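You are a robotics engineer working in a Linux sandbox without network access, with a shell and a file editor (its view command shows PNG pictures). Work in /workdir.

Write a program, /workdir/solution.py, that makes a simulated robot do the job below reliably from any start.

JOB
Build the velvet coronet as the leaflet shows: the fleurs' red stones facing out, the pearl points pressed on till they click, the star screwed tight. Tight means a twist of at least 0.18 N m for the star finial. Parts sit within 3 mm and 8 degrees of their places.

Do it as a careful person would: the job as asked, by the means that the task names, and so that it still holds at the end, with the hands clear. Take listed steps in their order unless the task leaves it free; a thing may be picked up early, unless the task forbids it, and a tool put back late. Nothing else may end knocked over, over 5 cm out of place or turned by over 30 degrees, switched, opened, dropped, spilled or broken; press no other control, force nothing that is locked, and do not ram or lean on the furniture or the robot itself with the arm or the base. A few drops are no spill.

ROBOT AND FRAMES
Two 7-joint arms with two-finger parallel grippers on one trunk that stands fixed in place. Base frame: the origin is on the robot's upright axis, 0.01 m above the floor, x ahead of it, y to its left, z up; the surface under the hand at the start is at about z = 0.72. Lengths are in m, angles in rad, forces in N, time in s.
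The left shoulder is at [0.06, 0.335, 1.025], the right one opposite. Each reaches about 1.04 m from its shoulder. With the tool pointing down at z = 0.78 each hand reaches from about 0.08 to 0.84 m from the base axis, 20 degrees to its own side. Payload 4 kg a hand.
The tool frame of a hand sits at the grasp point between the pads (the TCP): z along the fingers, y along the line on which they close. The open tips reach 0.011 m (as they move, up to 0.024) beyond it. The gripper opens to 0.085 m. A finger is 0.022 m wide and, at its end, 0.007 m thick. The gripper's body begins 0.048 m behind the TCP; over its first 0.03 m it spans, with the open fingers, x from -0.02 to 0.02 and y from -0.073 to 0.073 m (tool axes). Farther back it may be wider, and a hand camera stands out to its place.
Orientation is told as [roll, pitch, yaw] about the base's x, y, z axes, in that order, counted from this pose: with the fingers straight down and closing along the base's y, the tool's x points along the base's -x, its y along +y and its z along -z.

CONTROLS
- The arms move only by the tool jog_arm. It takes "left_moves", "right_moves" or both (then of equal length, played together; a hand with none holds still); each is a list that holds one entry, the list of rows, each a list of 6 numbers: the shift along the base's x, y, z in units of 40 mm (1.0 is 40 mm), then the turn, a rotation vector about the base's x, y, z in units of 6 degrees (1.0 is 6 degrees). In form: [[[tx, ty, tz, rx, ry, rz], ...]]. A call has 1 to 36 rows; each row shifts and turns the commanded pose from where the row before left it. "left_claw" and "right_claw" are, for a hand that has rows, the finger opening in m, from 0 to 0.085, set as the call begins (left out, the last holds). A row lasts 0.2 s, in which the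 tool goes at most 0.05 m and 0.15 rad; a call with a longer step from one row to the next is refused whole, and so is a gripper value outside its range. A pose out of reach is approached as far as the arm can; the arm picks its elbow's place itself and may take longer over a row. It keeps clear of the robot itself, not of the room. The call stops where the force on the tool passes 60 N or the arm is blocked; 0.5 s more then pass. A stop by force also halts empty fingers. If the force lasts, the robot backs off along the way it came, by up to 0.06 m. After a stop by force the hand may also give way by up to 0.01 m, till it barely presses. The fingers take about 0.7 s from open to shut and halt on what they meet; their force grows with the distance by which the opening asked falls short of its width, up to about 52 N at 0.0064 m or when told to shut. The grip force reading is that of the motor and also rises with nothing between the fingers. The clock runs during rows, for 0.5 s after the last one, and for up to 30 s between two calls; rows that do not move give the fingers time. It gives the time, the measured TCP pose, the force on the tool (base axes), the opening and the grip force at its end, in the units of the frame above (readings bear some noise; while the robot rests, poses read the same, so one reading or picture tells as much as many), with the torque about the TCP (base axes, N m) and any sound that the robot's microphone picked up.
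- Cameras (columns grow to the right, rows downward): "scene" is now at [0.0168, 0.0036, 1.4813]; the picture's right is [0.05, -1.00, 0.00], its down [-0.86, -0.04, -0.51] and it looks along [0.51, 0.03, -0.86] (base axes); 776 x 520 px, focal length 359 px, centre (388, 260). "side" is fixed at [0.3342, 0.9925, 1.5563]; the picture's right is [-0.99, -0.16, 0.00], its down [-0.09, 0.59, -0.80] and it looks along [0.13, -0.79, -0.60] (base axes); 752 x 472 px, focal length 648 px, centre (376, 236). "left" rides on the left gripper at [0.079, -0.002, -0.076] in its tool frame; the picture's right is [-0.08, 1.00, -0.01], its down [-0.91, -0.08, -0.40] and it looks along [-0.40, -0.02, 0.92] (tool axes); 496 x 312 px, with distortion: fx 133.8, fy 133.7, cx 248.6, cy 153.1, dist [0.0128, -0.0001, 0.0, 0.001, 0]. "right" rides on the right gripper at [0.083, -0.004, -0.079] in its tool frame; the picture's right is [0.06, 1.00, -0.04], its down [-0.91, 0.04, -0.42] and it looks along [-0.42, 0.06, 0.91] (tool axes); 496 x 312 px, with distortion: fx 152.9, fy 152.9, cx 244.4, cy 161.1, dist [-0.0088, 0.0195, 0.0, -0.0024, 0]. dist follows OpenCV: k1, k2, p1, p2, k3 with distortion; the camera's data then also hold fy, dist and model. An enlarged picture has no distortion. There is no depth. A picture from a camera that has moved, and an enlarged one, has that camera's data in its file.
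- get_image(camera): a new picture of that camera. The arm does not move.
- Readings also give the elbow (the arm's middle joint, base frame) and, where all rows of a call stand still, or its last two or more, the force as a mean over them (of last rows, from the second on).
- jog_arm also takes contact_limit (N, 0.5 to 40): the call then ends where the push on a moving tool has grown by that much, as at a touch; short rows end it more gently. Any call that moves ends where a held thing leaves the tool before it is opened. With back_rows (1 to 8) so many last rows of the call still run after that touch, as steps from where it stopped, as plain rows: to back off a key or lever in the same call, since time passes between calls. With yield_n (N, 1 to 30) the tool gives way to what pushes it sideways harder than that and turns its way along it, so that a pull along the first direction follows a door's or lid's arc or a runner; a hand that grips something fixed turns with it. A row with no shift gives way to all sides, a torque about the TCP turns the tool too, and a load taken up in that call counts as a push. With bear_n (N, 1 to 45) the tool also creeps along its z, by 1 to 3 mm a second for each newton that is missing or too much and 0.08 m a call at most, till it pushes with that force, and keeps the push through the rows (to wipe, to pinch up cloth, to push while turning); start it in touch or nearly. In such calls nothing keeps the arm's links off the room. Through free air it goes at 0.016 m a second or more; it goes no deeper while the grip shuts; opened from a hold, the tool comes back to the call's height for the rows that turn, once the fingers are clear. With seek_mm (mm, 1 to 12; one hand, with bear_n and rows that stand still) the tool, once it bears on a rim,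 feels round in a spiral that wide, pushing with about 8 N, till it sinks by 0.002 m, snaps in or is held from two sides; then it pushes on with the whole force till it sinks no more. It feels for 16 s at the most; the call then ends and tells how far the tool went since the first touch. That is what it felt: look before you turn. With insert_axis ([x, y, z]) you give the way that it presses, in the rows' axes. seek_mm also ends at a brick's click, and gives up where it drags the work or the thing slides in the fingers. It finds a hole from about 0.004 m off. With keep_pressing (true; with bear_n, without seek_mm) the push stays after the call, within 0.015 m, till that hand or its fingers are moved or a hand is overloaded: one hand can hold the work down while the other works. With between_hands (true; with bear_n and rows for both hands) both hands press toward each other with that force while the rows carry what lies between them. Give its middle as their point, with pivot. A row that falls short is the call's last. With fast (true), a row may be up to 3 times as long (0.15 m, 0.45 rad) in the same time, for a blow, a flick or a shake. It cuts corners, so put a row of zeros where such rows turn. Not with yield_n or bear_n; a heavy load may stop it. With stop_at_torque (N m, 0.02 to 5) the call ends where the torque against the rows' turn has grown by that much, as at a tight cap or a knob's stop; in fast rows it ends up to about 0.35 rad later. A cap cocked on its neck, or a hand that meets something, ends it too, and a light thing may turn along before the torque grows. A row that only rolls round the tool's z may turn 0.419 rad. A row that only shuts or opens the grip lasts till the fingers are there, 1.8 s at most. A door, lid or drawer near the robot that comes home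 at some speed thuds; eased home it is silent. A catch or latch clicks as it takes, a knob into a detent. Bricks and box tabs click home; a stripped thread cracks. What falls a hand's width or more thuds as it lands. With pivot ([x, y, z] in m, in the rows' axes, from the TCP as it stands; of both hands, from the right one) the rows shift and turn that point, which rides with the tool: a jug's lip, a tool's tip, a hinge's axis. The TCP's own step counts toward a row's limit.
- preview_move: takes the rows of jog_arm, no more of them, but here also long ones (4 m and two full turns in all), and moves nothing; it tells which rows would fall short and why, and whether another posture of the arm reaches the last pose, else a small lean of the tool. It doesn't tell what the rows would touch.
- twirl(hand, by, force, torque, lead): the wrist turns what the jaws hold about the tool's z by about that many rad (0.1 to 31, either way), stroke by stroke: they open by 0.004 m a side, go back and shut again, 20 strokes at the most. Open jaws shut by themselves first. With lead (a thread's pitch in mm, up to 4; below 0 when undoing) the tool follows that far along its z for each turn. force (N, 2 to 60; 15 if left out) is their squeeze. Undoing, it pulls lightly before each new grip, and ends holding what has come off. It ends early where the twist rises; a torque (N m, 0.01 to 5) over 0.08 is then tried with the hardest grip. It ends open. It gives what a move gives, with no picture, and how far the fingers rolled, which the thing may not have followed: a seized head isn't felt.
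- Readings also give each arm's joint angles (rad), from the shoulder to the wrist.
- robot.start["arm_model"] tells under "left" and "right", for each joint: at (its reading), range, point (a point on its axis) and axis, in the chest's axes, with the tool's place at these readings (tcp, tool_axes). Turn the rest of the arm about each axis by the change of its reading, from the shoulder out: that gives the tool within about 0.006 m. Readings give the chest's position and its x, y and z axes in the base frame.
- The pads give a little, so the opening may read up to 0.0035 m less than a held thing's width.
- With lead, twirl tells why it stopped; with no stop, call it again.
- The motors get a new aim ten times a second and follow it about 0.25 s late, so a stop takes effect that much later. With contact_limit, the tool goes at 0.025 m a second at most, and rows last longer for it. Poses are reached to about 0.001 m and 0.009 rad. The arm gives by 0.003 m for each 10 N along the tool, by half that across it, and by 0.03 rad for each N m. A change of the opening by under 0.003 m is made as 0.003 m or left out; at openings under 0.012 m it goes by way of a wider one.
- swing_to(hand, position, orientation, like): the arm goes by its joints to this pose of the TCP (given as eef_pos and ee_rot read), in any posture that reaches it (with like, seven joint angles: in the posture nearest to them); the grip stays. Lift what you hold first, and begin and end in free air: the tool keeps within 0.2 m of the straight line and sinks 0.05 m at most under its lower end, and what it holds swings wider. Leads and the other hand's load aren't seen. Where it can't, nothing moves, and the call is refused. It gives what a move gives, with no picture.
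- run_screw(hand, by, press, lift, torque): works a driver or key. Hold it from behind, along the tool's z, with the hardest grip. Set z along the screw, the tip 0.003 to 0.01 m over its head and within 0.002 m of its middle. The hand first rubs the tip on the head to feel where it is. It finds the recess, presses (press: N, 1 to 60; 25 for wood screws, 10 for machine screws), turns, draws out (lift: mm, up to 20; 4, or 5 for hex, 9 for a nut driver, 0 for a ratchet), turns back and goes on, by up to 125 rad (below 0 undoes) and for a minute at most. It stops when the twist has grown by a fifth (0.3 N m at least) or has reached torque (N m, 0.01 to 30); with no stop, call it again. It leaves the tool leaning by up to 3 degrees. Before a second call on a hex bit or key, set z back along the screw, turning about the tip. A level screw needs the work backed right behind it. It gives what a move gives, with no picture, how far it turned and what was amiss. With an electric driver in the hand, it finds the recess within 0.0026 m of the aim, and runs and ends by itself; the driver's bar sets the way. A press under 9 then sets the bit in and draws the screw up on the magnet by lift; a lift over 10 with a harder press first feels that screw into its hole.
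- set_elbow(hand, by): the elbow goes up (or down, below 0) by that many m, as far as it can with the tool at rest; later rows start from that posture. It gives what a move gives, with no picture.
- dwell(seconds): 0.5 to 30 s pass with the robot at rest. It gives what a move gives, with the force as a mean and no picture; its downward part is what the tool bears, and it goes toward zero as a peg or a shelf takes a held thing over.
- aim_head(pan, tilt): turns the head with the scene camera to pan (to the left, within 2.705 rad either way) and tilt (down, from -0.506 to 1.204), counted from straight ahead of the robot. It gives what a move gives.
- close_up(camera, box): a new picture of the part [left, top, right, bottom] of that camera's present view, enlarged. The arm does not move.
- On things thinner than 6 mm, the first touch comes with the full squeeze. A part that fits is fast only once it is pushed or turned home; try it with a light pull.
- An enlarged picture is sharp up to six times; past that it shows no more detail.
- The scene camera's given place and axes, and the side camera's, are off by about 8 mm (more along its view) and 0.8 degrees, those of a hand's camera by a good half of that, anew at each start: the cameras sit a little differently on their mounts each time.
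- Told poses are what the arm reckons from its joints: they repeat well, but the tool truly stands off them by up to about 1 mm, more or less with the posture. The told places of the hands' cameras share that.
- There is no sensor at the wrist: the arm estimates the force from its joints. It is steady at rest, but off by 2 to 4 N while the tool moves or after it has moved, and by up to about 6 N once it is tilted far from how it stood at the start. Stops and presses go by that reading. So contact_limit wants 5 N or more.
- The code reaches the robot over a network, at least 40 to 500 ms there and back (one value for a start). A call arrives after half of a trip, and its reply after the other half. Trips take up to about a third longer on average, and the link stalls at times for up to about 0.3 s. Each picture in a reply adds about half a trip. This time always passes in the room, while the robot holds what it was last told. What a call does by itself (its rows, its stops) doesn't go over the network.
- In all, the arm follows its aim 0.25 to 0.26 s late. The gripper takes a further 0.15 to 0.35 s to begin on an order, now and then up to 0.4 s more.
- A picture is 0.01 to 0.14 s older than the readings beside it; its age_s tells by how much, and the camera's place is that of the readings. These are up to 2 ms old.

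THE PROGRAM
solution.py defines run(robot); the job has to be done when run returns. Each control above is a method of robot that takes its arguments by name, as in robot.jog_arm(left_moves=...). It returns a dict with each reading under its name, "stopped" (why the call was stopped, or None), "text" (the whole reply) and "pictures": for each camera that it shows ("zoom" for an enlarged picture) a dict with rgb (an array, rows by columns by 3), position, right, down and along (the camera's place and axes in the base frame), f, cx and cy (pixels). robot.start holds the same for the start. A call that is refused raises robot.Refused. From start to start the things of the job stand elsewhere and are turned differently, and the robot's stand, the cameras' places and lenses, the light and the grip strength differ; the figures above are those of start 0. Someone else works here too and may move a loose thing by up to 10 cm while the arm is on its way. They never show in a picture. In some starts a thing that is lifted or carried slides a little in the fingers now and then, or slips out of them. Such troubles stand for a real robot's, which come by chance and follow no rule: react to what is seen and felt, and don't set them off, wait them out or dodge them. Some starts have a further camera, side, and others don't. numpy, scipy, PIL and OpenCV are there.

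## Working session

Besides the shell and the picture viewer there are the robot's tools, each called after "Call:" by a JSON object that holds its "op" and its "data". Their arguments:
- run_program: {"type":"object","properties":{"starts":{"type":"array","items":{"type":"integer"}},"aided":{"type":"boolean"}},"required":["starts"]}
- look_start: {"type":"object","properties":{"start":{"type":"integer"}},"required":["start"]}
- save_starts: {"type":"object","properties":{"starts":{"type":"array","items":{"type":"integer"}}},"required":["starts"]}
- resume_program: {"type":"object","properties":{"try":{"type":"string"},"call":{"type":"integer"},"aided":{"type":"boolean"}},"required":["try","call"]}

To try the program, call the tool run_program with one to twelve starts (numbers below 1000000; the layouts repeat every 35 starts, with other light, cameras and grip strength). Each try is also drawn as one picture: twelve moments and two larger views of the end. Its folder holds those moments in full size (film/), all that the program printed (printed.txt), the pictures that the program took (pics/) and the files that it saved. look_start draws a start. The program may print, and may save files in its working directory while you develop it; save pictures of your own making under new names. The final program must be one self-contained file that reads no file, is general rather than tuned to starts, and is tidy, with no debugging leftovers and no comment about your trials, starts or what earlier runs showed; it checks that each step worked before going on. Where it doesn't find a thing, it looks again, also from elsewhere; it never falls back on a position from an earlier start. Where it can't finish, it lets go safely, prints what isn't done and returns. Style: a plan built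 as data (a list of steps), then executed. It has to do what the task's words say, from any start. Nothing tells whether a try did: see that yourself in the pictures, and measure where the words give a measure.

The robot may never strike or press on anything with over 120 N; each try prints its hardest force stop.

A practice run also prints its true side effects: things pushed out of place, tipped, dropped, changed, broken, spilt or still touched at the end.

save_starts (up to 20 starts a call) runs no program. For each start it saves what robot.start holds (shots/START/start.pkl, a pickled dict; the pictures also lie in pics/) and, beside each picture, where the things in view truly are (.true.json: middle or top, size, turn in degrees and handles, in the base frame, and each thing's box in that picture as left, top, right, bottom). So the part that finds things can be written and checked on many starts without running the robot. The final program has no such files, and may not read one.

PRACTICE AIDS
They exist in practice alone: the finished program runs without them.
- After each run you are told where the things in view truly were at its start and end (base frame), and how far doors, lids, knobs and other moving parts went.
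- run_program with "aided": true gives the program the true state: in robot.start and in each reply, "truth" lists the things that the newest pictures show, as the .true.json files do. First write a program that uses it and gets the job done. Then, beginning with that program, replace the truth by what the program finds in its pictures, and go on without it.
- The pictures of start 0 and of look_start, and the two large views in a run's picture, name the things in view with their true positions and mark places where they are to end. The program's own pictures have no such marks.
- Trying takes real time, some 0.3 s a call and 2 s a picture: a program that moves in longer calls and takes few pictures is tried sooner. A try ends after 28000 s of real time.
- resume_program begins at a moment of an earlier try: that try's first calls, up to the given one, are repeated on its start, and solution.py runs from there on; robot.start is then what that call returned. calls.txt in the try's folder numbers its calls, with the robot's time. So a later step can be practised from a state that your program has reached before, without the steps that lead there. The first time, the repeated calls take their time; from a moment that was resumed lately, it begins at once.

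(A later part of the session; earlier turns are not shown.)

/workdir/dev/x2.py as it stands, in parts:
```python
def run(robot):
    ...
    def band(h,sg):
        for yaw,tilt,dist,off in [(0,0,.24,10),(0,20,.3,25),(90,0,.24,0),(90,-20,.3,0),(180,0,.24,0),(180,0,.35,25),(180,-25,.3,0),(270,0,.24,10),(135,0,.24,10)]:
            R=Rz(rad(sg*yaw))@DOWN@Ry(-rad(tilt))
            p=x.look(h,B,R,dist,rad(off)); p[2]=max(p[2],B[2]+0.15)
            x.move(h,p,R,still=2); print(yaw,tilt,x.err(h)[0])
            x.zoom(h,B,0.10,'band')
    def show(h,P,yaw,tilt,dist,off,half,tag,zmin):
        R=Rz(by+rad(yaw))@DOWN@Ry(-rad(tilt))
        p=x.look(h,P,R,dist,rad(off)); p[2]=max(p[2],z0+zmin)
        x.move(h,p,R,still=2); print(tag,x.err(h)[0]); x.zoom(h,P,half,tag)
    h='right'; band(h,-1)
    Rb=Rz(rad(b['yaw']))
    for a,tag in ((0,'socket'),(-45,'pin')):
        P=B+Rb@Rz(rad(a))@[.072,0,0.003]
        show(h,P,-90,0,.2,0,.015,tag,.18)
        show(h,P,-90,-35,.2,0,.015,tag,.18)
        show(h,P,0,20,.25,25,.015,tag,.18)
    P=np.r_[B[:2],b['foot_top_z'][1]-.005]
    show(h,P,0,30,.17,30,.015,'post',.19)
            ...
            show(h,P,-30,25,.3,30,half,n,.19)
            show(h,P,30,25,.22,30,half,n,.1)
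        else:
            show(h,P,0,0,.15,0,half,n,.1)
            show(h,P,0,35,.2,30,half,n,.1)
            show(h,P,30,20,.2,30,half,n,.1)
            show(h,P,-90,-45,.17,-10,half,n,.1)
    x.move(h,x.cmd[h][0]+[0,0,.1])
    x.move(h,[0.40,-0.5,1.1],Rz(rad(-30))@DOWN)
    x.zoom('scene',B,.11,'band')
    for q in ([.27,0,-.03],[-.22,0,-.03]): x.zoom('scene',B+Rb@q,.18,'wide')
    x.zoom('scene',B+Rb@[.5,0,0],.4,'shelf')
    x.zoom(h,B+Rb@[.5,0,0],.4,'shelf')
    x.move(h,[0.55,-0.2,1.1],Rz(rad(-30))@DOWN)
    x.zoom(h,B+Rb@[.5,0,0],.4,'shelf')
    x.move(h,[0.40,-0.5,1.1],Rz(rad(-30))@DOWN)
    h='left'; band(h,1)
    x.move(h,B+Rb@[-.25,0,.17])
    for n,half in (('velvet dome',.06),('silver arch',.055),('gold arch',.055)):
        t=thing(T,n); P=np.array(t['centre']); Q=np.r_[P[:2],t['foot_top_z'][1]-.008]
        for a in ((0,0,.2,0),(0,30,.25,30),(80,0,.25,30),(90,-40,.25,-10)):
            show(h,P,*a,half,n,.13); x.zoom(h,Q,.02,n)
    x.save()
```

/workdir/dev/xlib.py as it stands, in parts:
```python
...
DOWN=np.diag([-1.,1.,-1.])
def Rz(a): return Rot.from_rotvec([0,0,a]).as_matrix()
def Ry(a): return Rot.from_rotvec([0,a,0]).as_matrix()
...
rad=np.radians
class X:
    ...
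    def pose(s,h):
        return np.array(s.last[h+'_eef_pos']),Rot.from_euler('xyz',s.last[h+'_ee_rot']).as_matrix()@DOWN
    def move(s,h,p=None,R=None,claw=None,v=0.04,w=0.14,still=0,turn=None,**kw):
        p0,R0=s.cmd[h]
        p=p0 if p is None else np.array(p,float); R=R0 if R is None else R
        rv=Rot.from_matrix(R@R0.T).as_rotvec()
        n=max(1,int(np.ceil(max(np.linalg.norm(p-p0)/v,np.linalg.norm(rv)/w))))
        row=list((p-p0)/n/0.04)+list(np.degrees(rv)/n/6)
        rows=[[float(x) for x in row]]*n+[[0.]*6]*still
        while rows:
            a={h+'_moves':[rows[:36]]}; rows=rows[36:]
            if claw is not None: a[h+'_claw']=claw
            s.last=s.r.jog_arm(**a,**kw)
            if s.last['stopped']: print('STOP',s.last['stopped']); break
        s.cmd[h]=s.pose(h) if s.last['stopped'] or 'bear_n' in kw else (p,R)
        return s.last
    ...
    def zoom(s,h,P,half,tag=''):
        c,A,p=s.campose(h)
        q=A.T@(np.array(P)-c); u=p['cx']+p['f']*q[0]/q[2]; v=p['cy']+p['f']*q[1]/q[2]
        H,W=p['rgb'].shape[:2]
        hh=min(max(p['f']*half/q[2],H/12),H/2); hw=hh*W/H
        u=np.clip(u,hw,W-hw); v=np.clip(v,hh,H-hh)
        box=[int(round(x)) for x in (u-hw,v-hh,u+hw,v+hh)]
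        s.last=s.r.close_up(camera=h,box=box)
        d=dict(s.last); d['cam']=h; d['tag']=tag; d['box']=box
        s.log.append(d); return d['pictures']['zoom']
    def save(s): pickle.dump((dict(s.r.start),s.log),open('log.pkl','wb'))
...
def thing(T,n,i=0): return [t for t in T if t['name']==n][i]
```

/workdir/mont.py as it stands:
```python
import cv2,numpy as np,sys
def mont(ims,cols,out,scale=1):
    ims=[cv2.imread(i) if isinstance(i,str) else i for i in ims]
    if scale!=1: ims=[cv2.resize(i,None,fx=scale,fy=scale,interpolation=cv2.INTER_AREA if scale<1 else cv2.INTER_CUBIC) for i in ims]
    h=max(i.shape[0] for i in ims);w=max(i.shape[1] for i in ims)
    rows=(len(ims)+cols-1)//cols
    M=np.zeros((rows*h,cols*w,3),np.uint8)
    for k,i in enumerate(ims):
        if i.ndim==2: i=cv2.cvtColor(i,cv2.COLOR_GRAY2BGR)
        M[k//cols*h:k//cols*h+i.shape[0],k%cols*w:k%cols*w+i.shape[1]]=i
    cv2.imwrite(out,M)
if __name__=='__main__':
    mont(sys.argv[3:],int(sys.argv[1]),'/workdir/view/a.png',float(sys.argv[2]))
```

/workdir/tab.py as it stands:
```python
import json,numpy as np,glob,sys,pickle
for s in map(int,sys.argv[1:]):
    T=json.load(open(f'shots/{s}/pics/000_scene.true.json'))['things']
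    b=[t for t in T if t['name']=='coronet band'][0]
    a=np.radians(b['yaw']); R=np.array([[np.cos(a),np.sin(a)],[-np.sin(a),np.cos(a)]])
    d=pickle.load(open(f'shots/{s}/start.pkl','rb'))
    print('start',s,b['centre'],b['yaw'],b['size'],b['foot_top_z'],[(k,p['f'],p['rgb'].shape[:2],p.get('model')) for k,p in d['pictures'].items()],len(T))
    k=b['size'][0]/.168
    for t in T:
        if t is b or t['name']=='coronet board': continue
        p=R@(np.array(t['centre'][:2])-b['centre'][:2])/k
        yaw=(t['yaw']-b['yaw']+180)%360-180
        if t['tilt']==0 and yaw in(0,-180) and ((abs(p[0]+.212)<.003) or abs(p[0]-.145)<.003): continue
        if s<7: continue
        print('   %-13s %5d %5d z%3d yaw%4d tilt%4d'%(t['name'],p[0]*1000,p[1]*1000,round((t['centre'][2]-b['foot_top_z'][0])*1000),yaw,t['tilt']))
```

View /workdir/view/b.png

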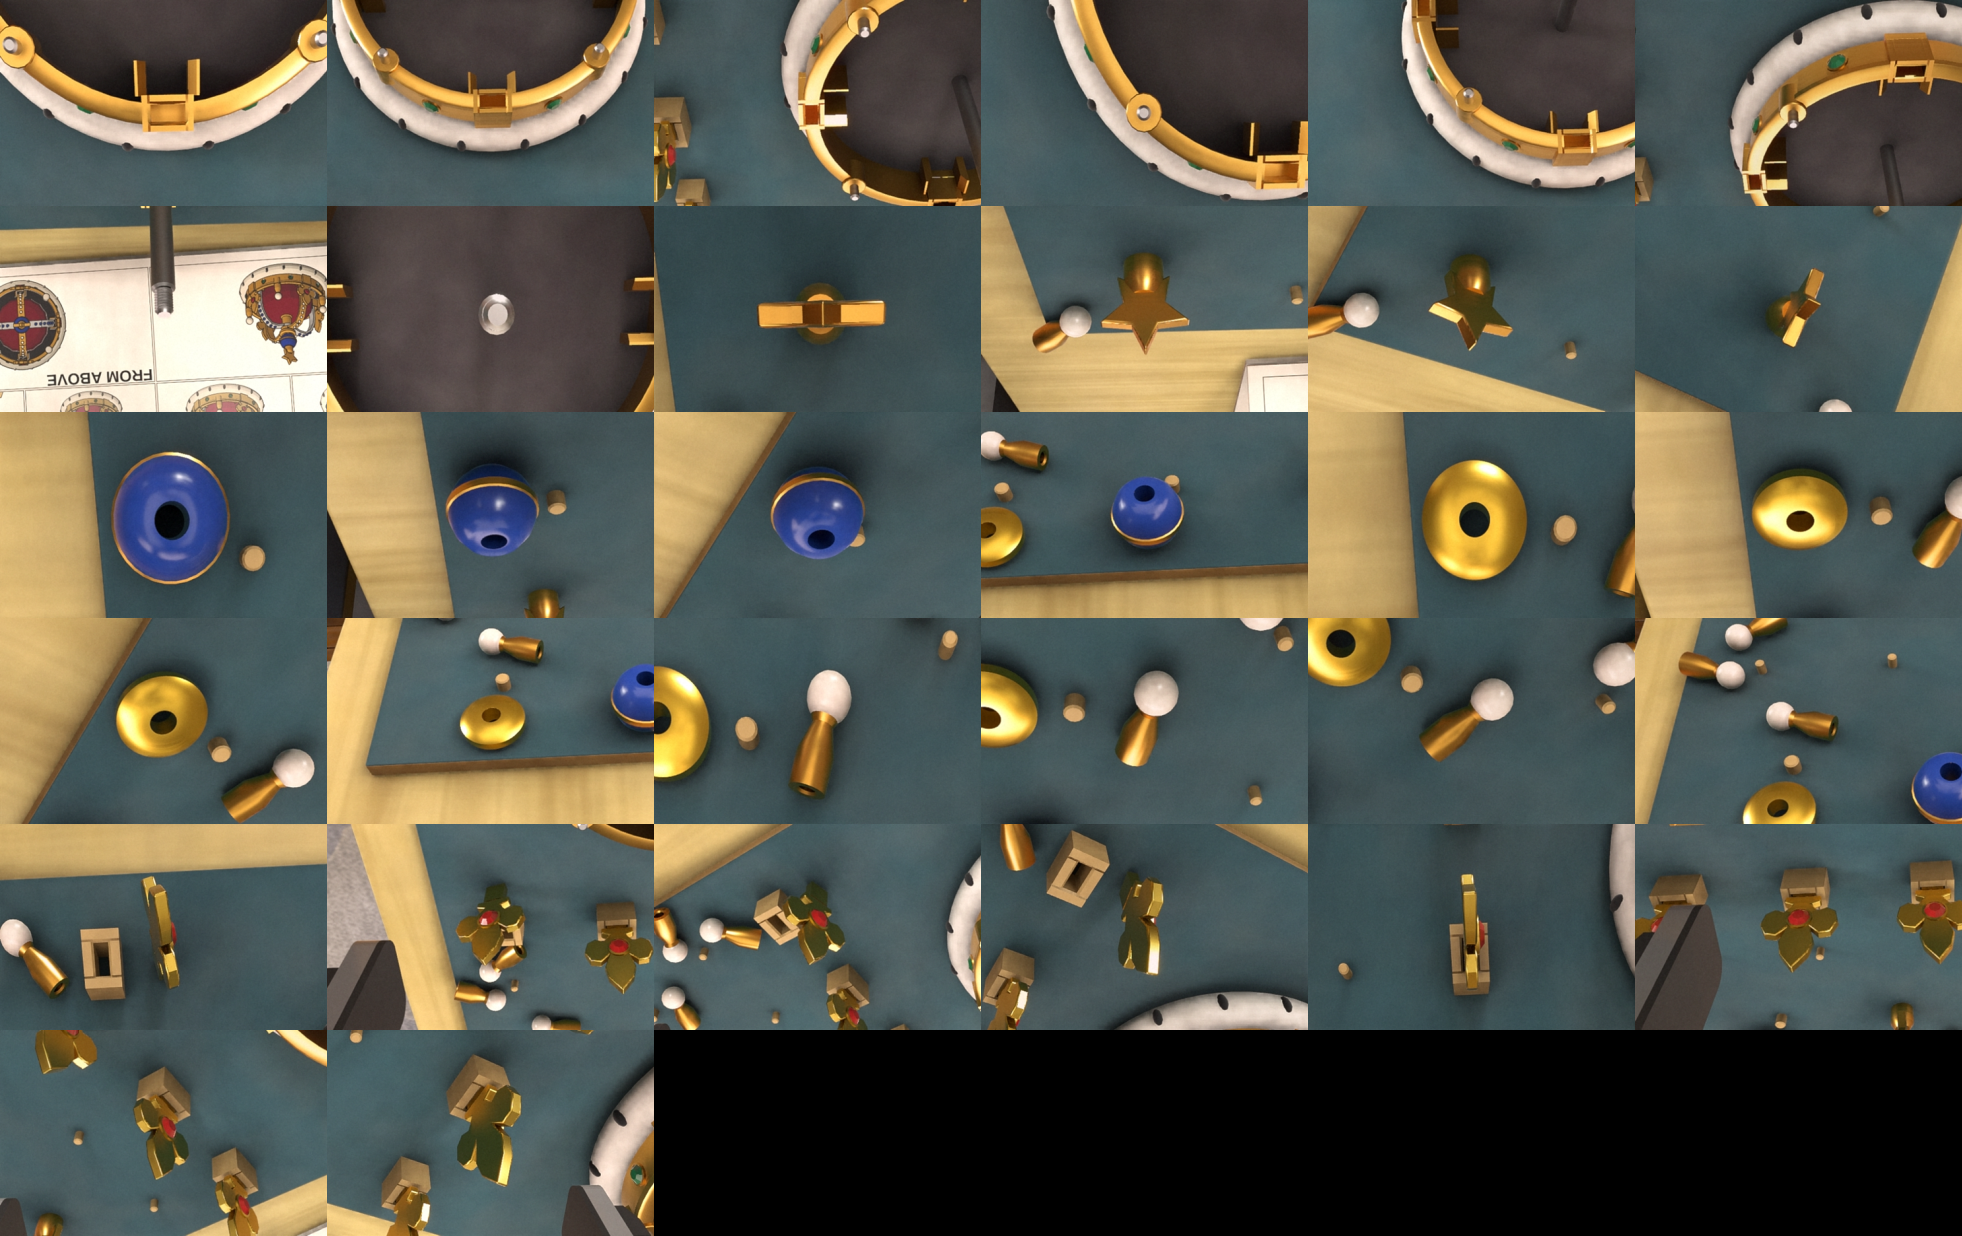

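View /workdir/view/a.png

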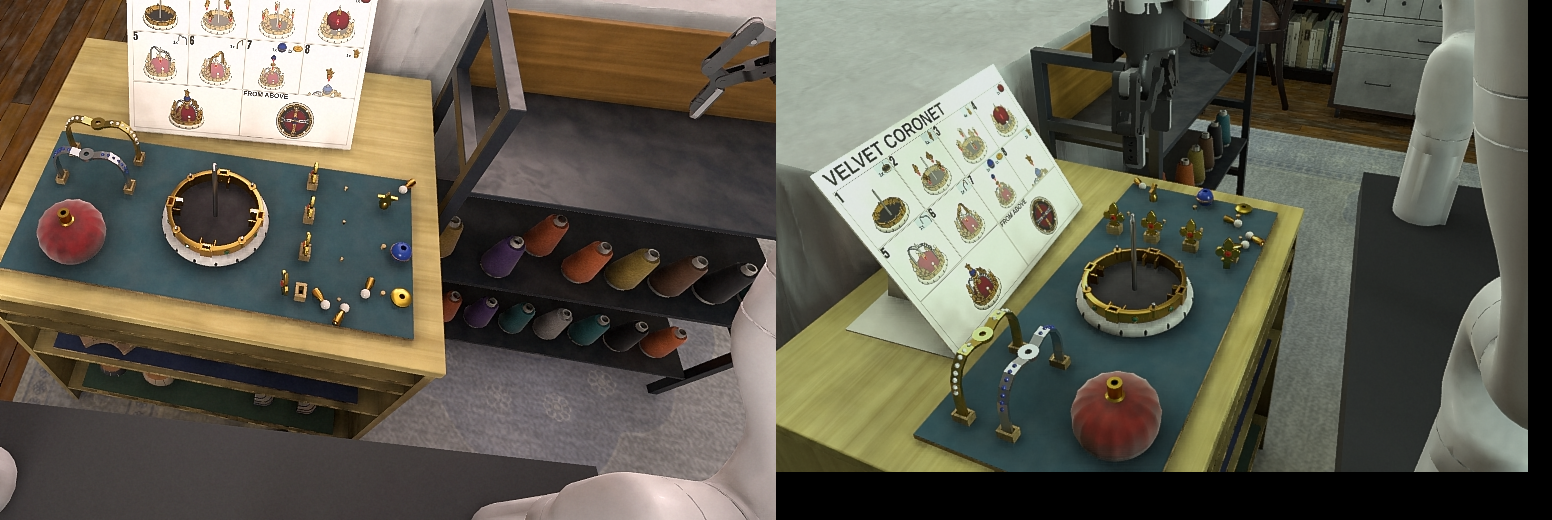

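```bash
cd /workdir; cat > dev/shelf.py <<'E'
import sys; sys.path[:0]=['/workdir','/workdir/dev']
from xlib import *
from mont import mont
import json,glob
def ray(p,u,v): 
    d=np.array(p['along'])+np.array(p['right'])*(u-p['cx'])/p['f']+np.array(p['down'])*(v-p['cy'])/p['f']
    return np.array(p['position']),d/np.linalg.norm(d)
def tri(rs):
    A=sum(np.eye(3)-np.outer(d,d) for c,d in rs); b=sum((np.eye(3)-np.outer(d,d))@c for c,d in rs)
    P=np.linalg.solve(A,b); return P,[np.linalg.norm(np.cross(P-c,d)) for c,d in rs]
z=json.load(open(sorted(glob.glob('runs/004_start9/pics/*zoom.json'))[-1])); s=json.load(open('runs/004_start9/pics/000_side.json'))
P,e=tri([ray(z,509,110),ray(s,1160-776,68)]); print(Rz(rad(95))@(P-[.483,.073,.748]),e)
P,e=tri([ray(z,445,375),ray(s,1304-776,208)]); print('table corner',Rz(rad(95))@(P-[.483,.073,.748]),e)
ims=[]
for i in range(20):
    d=pickle.load(open(f'shots/{i}/start.pkl','rb')); b=thing(json.load(open(f'shots/{i}/pics/000_scene.true.json'))['things'],'coronet band')
    p=d['pictures']['scene']; row=[]
    for zz in (-.009,.17):
        X_,Y_=np.meshgrid(np.arange(.25,.6,.002),np.arange(.45,-.25,-.002))
        W=np.stack([X_,Y_,X_*0+zz],-1)@Rz(rad(b['yaw'])).T+[*b['centre'][:2],b['foot_top_z'][0]]
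        q=(W-p['position'])@np.array([p['right'],p['down'],p['along']]).T
        im=cv2.remap(p['rgb'][...,::-1],(q[...,0]/q[...,2]*p['f']+p['cx']).astype('f4'),(q[...,1]/q[...,2]*p['f']+p['cy']).astype('f4'),1)
        im=(255*(im/255)**.7).astype('u1')
        im[::4,75]=(0,0,255); im[225,::4]=(0,0,255); row.append(im)
    ims.append(np.hstack(row))
mont(ims,5,'view/a.png')
E
python3 dev/shelf.py; grep -ho '"name": "[^"]*"' shots/*/pics/*.true.json | sort | uniq -c; grep -ho '{"name": "coronet leaflet[^}]*}' shots/*/pics/*.true.json | head -5
```

```text
[0.402  0.1216 0.21  ] [np.float64(0.002546601708940556), np.float64(0.0025466017089406665)]
table corner [ 0.3833 -0.1889 -0.0198] [np.float64(0.002297960356031748), np.float64(0.002297960356031631)]
     80 "name": "blue orb"
     80 "name": "coronet band"
     76 "name": "coronet board"
      4 "name": "coronet leaflet"
     80 "name": "gold arch"
     80 "name": "gold collar"
    320 "name": "gold fleur"
    320 "name": "pearl point"
     80 "name": "silver arch"
     80 "name": "star finial"
     80 "name": "velvet dome"
{"name": "coronet leaflet", "centre": [0.733, 0.164, 0.858], "size": [0.42, 0.193, 0.265], "yaw": -72.0, "tilt": 0, "foot_top_z": [0.726, 0.991], "box": [125, 138, 294, 294]}
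{"name": "coronet leaflet", "centre": [0.733, 0.164, 0.858], "size": [0.42, 0.193, 0.265], "yaw": -72.0, "tilt": 0, "foot_top_z": [0.726, 0.991], "box": [289, 123, 520, 289]}
{"name": "coronet leaflet", "centre": [0.733, 0.164, 0.858], "size": [0.42, 0.193, 0.265], "yaw": -72.0, "tilt": 0, "foot_top_z": [0.726, 0.991], "box": [252, 86, 401, 224]}
{"name": "coronet leaflet", "centre": [0.733, 0.164, 0.858], "size": [0.42, 0.193, 0.265], "yaw": -72.0, "tilt": 0, "foot_top_z": [0.726, 0.991], "box": [20, 20, 323, 300]}
```

View /workdir/view/a.png

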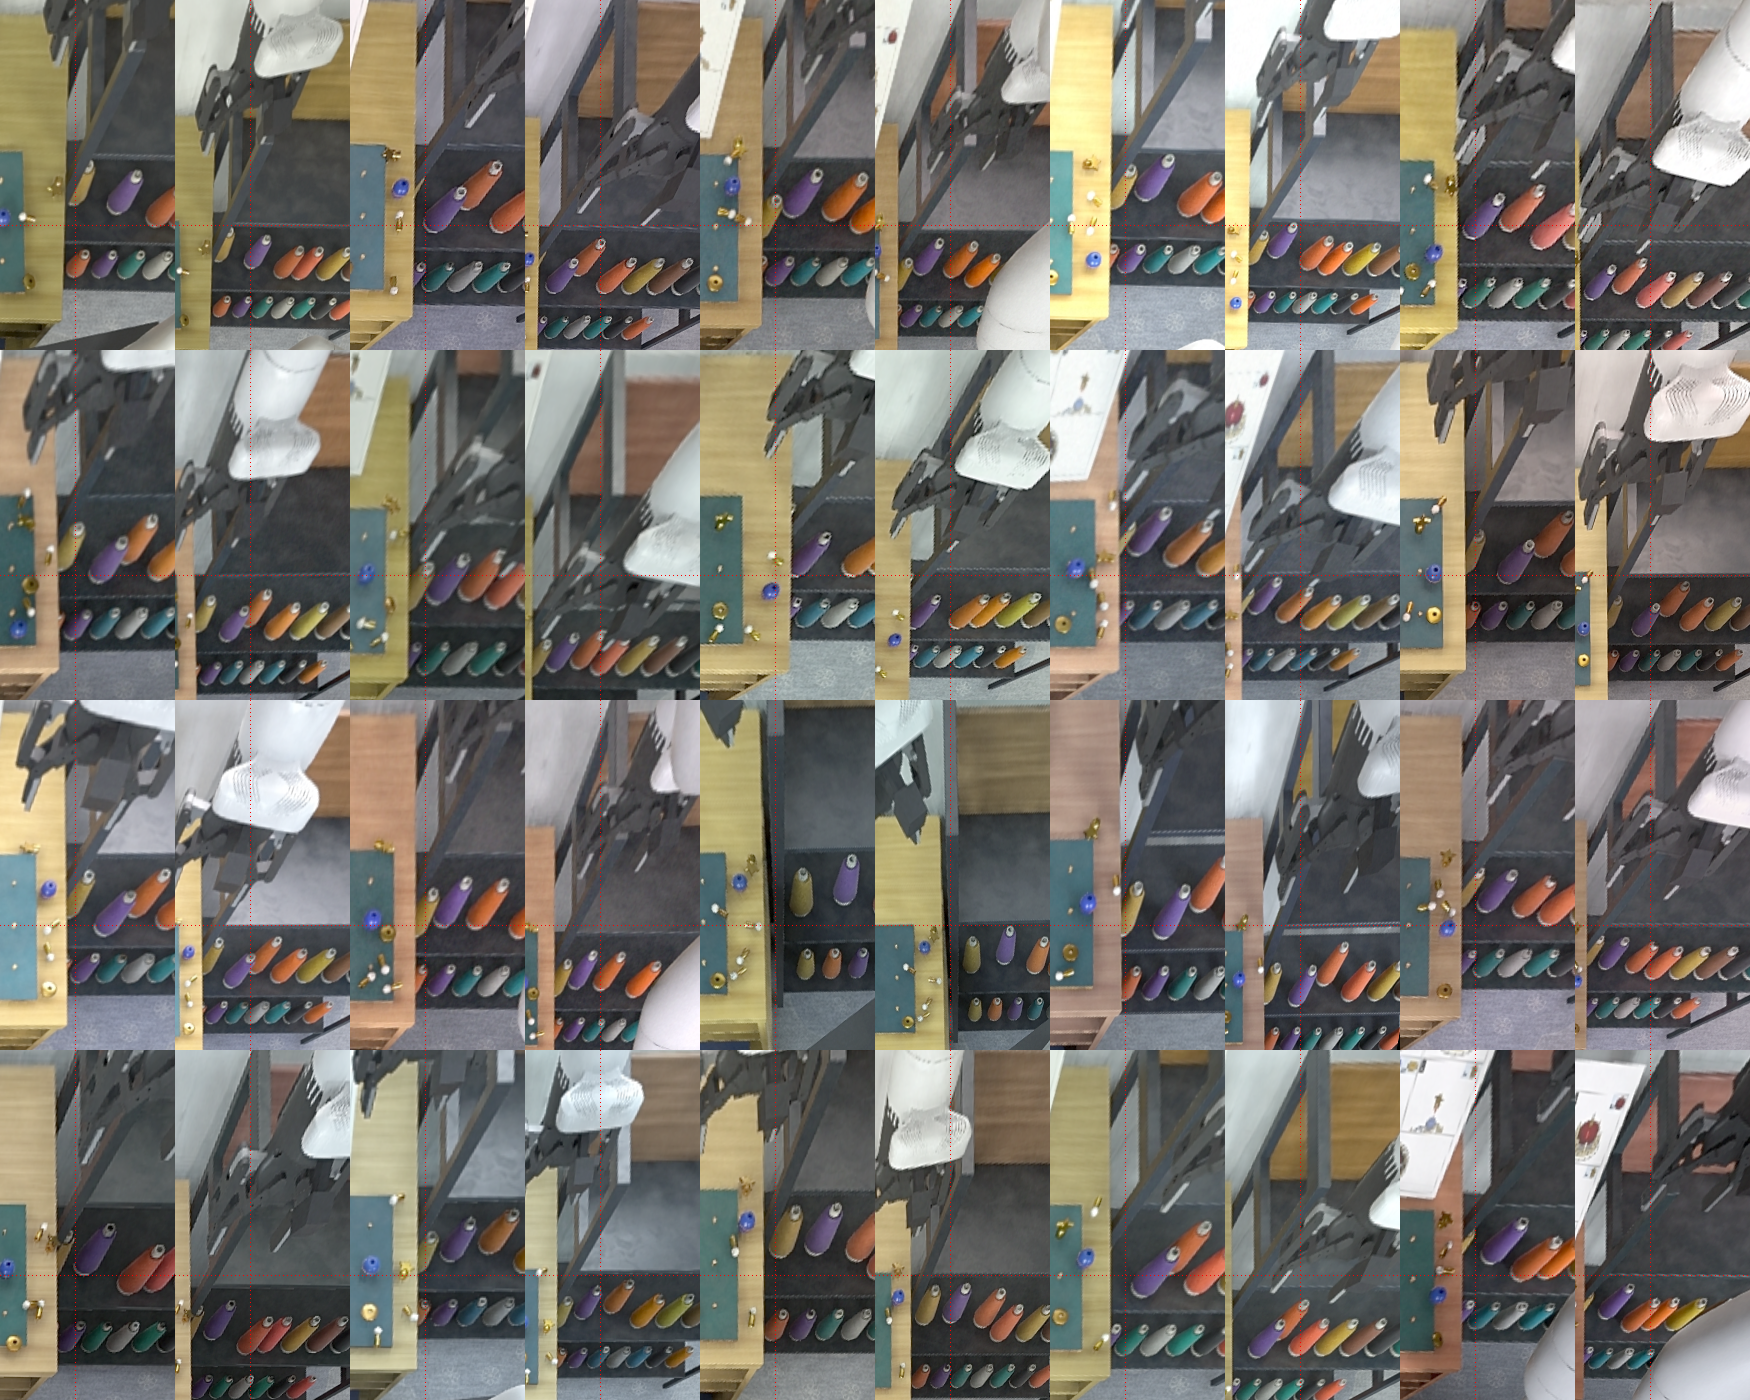

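```bash
cd /workdir
python3 - <<'E'
s=open('/workdir/dev/xlib.py').read()
s=s.replace("""        s.last=s.r.close_up(camera=h,box=box)
        d=dict(s.last); d['cam']=h""","""        d=dict(s.last); d.update(s.r.close_up(camera=h,box=box)); d['cam']=h""")
s=s.replace("p0,R0=s.cmd[h]\n        p=p0 if p is None else np.array(p,float); R=R0 if R is None else R","p0,R0=s.pose(h)\n        p=p0 if p is None else np.array(p,float); R=R0 if R is None else R")
open('/workdir/dev/xlib.py','w').write(s)
s=open('/workdir/dev/x2.py').read()
a=s.index("    h='right'; band(h,-1)"); b=s.index("    x.move(h,[0.40,-0.5,1.1]")
s=s[:a]+"    h='right'; Rb=Rz(rad(b['yaw']))\n"+s[b:]
s=s.replace("    x.save()\n","""    x.save()
    for d in ([.2,0,0],[0,.2,0],[0,0,.2]):
        for sg in (1,1,1,1,-1,-1,-1,-1):
            x.last=robot.jog_arm(left_moves=[[[sg*v/40 for v in d]+[0,0,0]]]); print(d,sg,x.last['left_eef_pos'],x.last['left_ee_rot'],x.last['left_force'],x.last['left_ft_torque'])
    x.move('left',[.45,.25,1.1],Rz(rad(90))@DOWN)
    x.move('left',[.45,.1,1.08],Rz(rad(90))@DOWN@Ry(rad(60)))
    x.move('right',[.45,-.12,1.05],DOWN)
    for yaw in (0,-90):
        for c in (.085,.03,0):
            x.move('right',[.45,-.12,1.05],Rz(rad(yaw))@DOWN,claw=c,still=6); print(x.last['right_opening'],x.last['right_grip_force'])
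            x.zoom('left',[.45,-.12,1.12],.13,'hand')
            if yaw==0: p,R=x.pose('right'); x.zoom('right',p+R@[0,0,.01],0.04,'fing')
        x.zoom('scene',[.45,-.12,1.12],.13,'hand')
    x.save()
    print(robot.preview_move(right_moves=[[[5,0,0,0,0,0],[5,0,0,0,0,0],[5,0,0,0,0,0]]]))
    print(robot.preview_move(right_moves=[[[1,0,0,0,0,0]]]))
""")
open('/workdir/dev/x3.py','w').write(s)
E
cat dev/xlib.py dev/x3.py > solution.py
```

```text
(no output)
```

Call:
{"op": "run_program", "data": {"starts": [9], "aided": true}}

```text
start 9: the program ran to its end; ended at 175 s after 111 calls; force stops 0; side effects: none; picture: runs/005_start9/film.png
truly, at the start (base frame, m): coronet band middle [0.483, 0.073, 0.825], turned -95.0 degrees; velvet dome middle [0.427, 0.301, 0.786], turned -95.0 degrees; silver arch middle [0.54, 0.292, 0.791], turned -95.0 degrees; gold arch middle [0.604, 0.287, 0.794], turned -95.0 degrees; gold fleur middle [0.366, -0.043, 0.779], turned 99.0 degrees; gold fleur middle [0.436, -0.076, 0.78], turned 85.0 degrees; gold fleur middle [0.507, -0.081, 0.78], turned 85.0 degrees; gold fleur middle [0.578, -0.087, 0.78], turned 85.0 degrees; gold collar middle [0.373, -0.226, 0.753], turned 128.0 degrees; blue orb middle [0.448, -0.23, 0.762], turned 43.0 degrees; pearl point middle [0.356, -0.104, 0.755], turned 34.0 degrees; pearl point middle [0.336, -0.134, 0.755], turned 151.0 degrees; pearl point middle [0.382, -0.175, 0.755], turned -23.0 degrees; pearl point middle [0.586, -0.253, 0.755], turned -43.0 degrees; star finial middle [0.545, -0.212, 0.767], turned -95.0 degrees; coronet board middle [0.483, 0.073, 0.751], turned -95.0 degrees
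truly, at the end (base frame, m): coronet band middle [0.483, 0.073, 0.825], turned -95.0 degrees; velvet dome middle [0.427, 0.301, 0.786], turned -95.0 degrees; silver arch middle [0.54, 0.292, 0.791], turned -95.0 degrees; gold arch middle [0.604, 0.287, 0.794], turned -95.0 degrees; gold fleur middle [0.366, -0.043, 0.779], turned 99.0 degrees; gold fleur middle [0.436, -0.076, 0.78], turned 85.0 degrees; gold fleur middle [0.507, -0.081, 0.78], turned 85.0 degrees; gold fleur middle [0.578, -0.087, 0.78], turned 85.0 degrees; gold collar middle [0.373, -0.226, 0.753], turned 128.0 degrees; blue orb middle [0.448, -0.23, 0.762], turned 43.0 degrees; pearl point middle [0.356, -0.104, 0.755], turned 34.0 degrees; pearl point middle [0.336, -0.134, 0.755], turned 151.0 degrees; pearl point middle [0.382, -0.175, 0.755], turned -23.0 degrees; pearl point middle [0.586, -0.253, 0.755], turned -43.0 degrees; star finial middle [0.545, -0.212, 0.767], turned -95.0 degrees; coronet board middle [0.483, 0.073, 0.751], turned -95.0 degrees
.654, 0.297, 0.025], 'yaw': -95.0, 'tilt': 0, 'foot_top_z': [0.739, 0.764]}], 'pictures': {}}
{'stopped': None, 'text': 'every row is in reach', 'every row is in reach': '', 'truth': [{'name': 'coronet band', 'centre': [0.483, 0.073, 0.825], 'size': [0.176, 0.176, 0.155], 'yaw': -95.0, 'tilt': 0, 'foot_top_z': [0.748, 0.903]}, {'name': 'velvet dome', 'centre': [0.427, 0.301, 0.786], 'size': [0.109, 0.109, 0.077], 'yaw': -95.0, 'tilt': 0, 'foot_top_z': [0.748, 0.825]}, {'name': 'silver arch', 'centre': [0.54, 0.292, 0.791], 'size': [0.128, 0.025, 0.087], 'yaw': -95.0, 'tilt': 0, 'foot_top_z': [0.748, 0.834]}, {'name': 'gold arch', 'centre': [0.604, 0.287, 0.794], 'size': [0.128, 0.025, 0.093], 'yaw': -95.0, 'tilt': 0, 'foot_top_z': [0.748,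 0.84]}, {'name': 'gold fleur', 'centre': [0.366, -0.043, 0.779], 'size': [0.008, 0.041, 0.062], 'yaw': 99.0, 'tilt': 0, 'foot_top_z': [0.748, 0.81]}, {'name': 'gold fleur', 'centre': [0.436, -0.076, 0.78], 'size': [0.008, 0.041, 0.062], 'yaw': 85.0, 'tilt': 0, 'foot_top_z': [0.749, 0.811]}, {'name': 'gold fleur', 'centre': [0.507, -0.081, 0.78], 'size': [0.008, 0.041, 0.062], 'yaw': 85.0, 'tilt': 0, 'foot_top_z': [0.749, 0.811]}, {'name': 'gold fleur', 'centre': [0.578, -0.087, 0.78], 'size': [0.008, 0.041, 0.062], 'yaw': 85.0, 'tilt': 0, 'foot_top_z': [0.749, 0.811]}, {'name': 'gold collar', 'centre': [0.373, -0.226, 0.753], 'size': [0.032, 0.032, 0.01], 'yaw': 128.0, 'tilt': 0, 'foot_top_z': [0.748, 0.758]}, {'name': 'blue orb', 'centre': [0.448, -0.23, 0.762], 'size': [0.032, 0.032, 0.028], 'yaw': 43.0, 'tilt': 0, 'foot_top_z': [0.748, 0.775]}, {'name': 'pearl point', 'centre': [0.356, -0.104, 0.755], 'size': [0.014, 0.014, 0.035], 'yaw': 34.0, 'tilt': 88, 'foot_top_z': [0.747, 0.762]}, {'name': 'pearl point', 'centre': [0.336, -0.134, 0.755], 'size': [0.014, 0.014, 0.035], 'yaw': 151.0, 'tilt': 88, 'foot_top_z': [0.747, 0.762]}, {'name': 'pearl point', 'centre': [0.382, -0.175, 0.755], 'size': [0.014, 0.014, 0.035], 'yaw': -23.0, 'tilt': 88, 'foot_top_z': [0.747, 0.762]}, {'name': 'pearl point', 'centre': [0.586, -0.253, 0.755], 'size': [0.014, 0.014, 0.035], 'yaw': -43.0, 'tilt': 88, 'foot_top_z': [0.747, 0.762]}, {'name': 'star finial', 'centre': [0.545, -0.212, 0.767], 'size': [0.034, 0.016, 0.039], 'yaw': -95.0, 'tilt': 0, 'foot_top_z': [0.748, 0.787]}, {'name': 'coronet board', 'centre': [0.483, 0.073, 0.751], 'size': [0.654, 0.297, 0.025], 'yaw': -95.0, 'tilt': 0, 'foot_top_z': [0.739, 0.764]}], 'pictures': {}}
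```

```bash
cd /workdir; cut -c1-330 runs/005_start9/printed.txt; python3 mont.py 6 0.66 `ls runs/005_start9/pics/*_zoom.png | tail -n +16 | head -24`; cp view/a.png view/b.png;  python3 -c "
from mont import *; import glob
f=sorted(glob.glob('runs/005_start9/pics/*_zoom.png'))[39:]
mont([cv2.resize(cv2.imread(i),(496,312)) for i in f],4,'view/a.png')"
```

```text
0 0 [ 0.0756 -0.4     0.2461]
0 20 [0.354 0.4   0.71 ]
90 0 [ 0.5 -0.7  0.3]
90 -20 [-0.6    -0.4341 -0.8216]
180 0 [0.2 1.  0.3]
180 0 [0.2836 0.4    0.0923]
180 -25 [ 0.0402 -0.7     0.9444]
270 0 [-0.4     0.2244 -0.2539]
135 0 [-0.2168  0.5872 -0.7539]
velvet dome [-1.1639 -0.8416  0.1   ]
velvet dome [41.6537 -3.9735  5.7902]
velvet dome [ 2.5032 -0.0242  0.4936]
velvet dome [-0.941   0.4331 -0.6   ]
silver arch [0.5361 0.1584 1.    ]
silver arch [0.4537 0.2265 0.5902]
silver arch [-1.4968 -0.1242 -1.4064]
silver arch [0.559  0.5331 0.4   ]
gold arch [0.1361 0.3584 0.1   ]
gold arch [-0.7463 -0.7735 -0.3098]
gold arch [-0.1968  0.7758 -0.2064]
gold arch [ 0.159   0.2331 -0.1   ]
[0.2, 0, 0] 1 [0.6269, 0.4895, 0.8779] [0.003, 0.693, 1.489] [-0.1, -1.2, -2.5] [-0.35, 0.21, -0.04]
[0.2, 0, 0] 1 [0.6269, 0.4895, 0.8779] [0.003, 0.693, 1.489] [0.0, -1.2, -2.5] [-0.36, 0.19, -0.04]
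[0.2, 0, 0] 1 [0.6269, 0.4895, 0.8779] [0.003, 0.693, 1.489] [-0.1, -1.2, -2.5] [-0.34, 0.19, -0.04]
[0.2, 0, 0] 1 [0.6277, 0.4893, 0.8775] [0.005, 0.695, 1.489] [0.6, -1.0, -1.7] [-0.19, 0.3, -0.1]
[0.2, 0, 0] -1 [0.6277, 0.4892, 0.878] [0.003, 0.693, 1.489] [-0.5, -0.6, -0.9] [-0.08, 0.18, 0.0]
[0.2, 0, 0] -1 [0.6277, 0.4892, 0.8779] [0.003, 0.693, 1.489] [-0.5, -0.6, -0.9] [-0.08, 0.17, -0.01]
[0.2, 0, 0] -1 [0.6266, 0.4892, 0.8779] [0.003, 0.693, 1.489] [-0.2, -0.3, -0.2] [-0.02, 0.17, 0.01]
[0.2, 0, 0] -1 [0.6266, 0.4891, 0.8778] [0.003, 0.693, 1.489] [-0.2, -0.3, -0.2] [-0.02, 0.16, 0.02]
[0, 0.2, 0] 1 [0.6264, 0.4901, 0.8782] [0.003, 0.693, 1.489] [2.7, -0.4, -1.0] [-0.09, 0.46, -0.23]
[0, 0.2, 0] 1 [0.6264, 0.4901, 0.8781] [0.003, 0.693, 1.489] [2.7, -0.5, -1.0] [-0.08, 0.45, -0.24]
[0, 0.2, 0] 1 [0.6264, 0.4901, 0.8781] [0.003, 0.693, 1.489] [2.6, -0.4, -1.1] [-0.1, 0.45, -0.23]
[0, 0.2, 0] 1 [0.6264, 0.4901, 0.8781] [0.003, 0.693, 1.489] [2.6, -0.5, -1.0] [-0.08, 0.46, -0.22]
[0, 0.2, 0] -1 [0.6264, 0.4901, 0.8781] [0.003, 0.693, 1.489] [2.6, -0.4, -1.0] [-0.1, 0.46, -0.22]
[0, 0.2, 0] -1 [0.6264, 0.4901, 0.8781] [0.003, 0.693, 1.489] [2.6, -0.5, -1.0] [-0.08, 0.46, -0.22]
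[0, 0.2, 0] -1 [0.6264, 0.4901, 0.8781] [0.003, 0.693, 1.489] [2.7, -0.5, -1.0] [-0.09, 0.46, -0.23]
[0, 0.2, 0] -1 [0.6264, 0.4901, 0.8781] [0.003, 0.693, 1.489] [2.7, -0.5, -1.0] [-0.09, 0.45, -0.23]
[0, 0, 0.2] 1 [0.6264, 0.4901, 0.8781] [0.003, 0.693, 1.489] [2.6, -0.5, -1.1] [-0.08, 0.44, -0.22]
[0, 0, 0.2] 1 [0.6264, 0.4901, 0.8781] [0.003, 0.693, 1.489] [2.5, -0.5, -1.0] [-0.08, 0.43, -0.21]
[0, 0, 0.2] 1 [0.6263, 0.4901, 0.879] [0.003, 0.693, 1.489] [4.0, -0.5, -1.1] [-0.06, 0.59, -0.33]
[0, 0, 0.2] 1 [0.6263, 0.4902, 0.8789] [0.003, 0.693, 1.489] [4.1, -0.3, -1.1] [-0.09, 0.62, -0.33]
[0, 0, 0.2] -1 [0.6263, 0.4901, 0.8789] [0.003, 0.693, 1.489] [4.1, -0.3, -1.1] [-0.09, 0.61, -0.33]
[0, 0, 0.2] -1 [0.6263, 0.4901, 0.8789] [0.003, 0.693, 1.489] [4.0, -0.4, -1.2] [-0.09, 0.6, -0.33]
[0, 0, 0.2] -1 [0.6266, 0.49, 0.8781] [0.003, 0.693, 1.489] [2.6, 0.4, -0.9] [-0.17, 0.4, -0.18]
[0, 0, 0.2] -1 [0.6265, 0.4899, 0.878] [0.003, 0.693, 1.489] [2.6, 0.3, -0.9] [-0.17, 0.4, -0.18]
0.0853 0.0
0.0296 0.2
0.0 70.1
0.0853 0.1
0.0304 0.2
0.0 62.7
{'stopped': None, 'text': 'right hand would fall short: row 2, 3 (row 2: joint 4 at its end (1 is at the shoulder); short by 0.169 m and 0.0 rad; no clear posture reaches the last pose from here)', 'right hand would fall short': 'row 2, 3 (row 2: joint 4 at its end (1 is at the shoulder); short by 0.169 m and 0.0 rad; no clear p
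{'stopped': None, 'text': 'every row is in reach', 'every row is in reach': '', 'truth': [{'name': 'coronet band', 'centre': [0.483, 0.073, 0.825], 'size': [0.176, 0.176, 0.155], 'yaw': -95.0, 'tilt': 0, 'foot_top_z': [0.748, 0.903]}, {'name': 'velvet dome', 'centre': [0.427, 0.301, 0.786], 'size': [0.109, 0.109, 0.077], 'yaw': 
```

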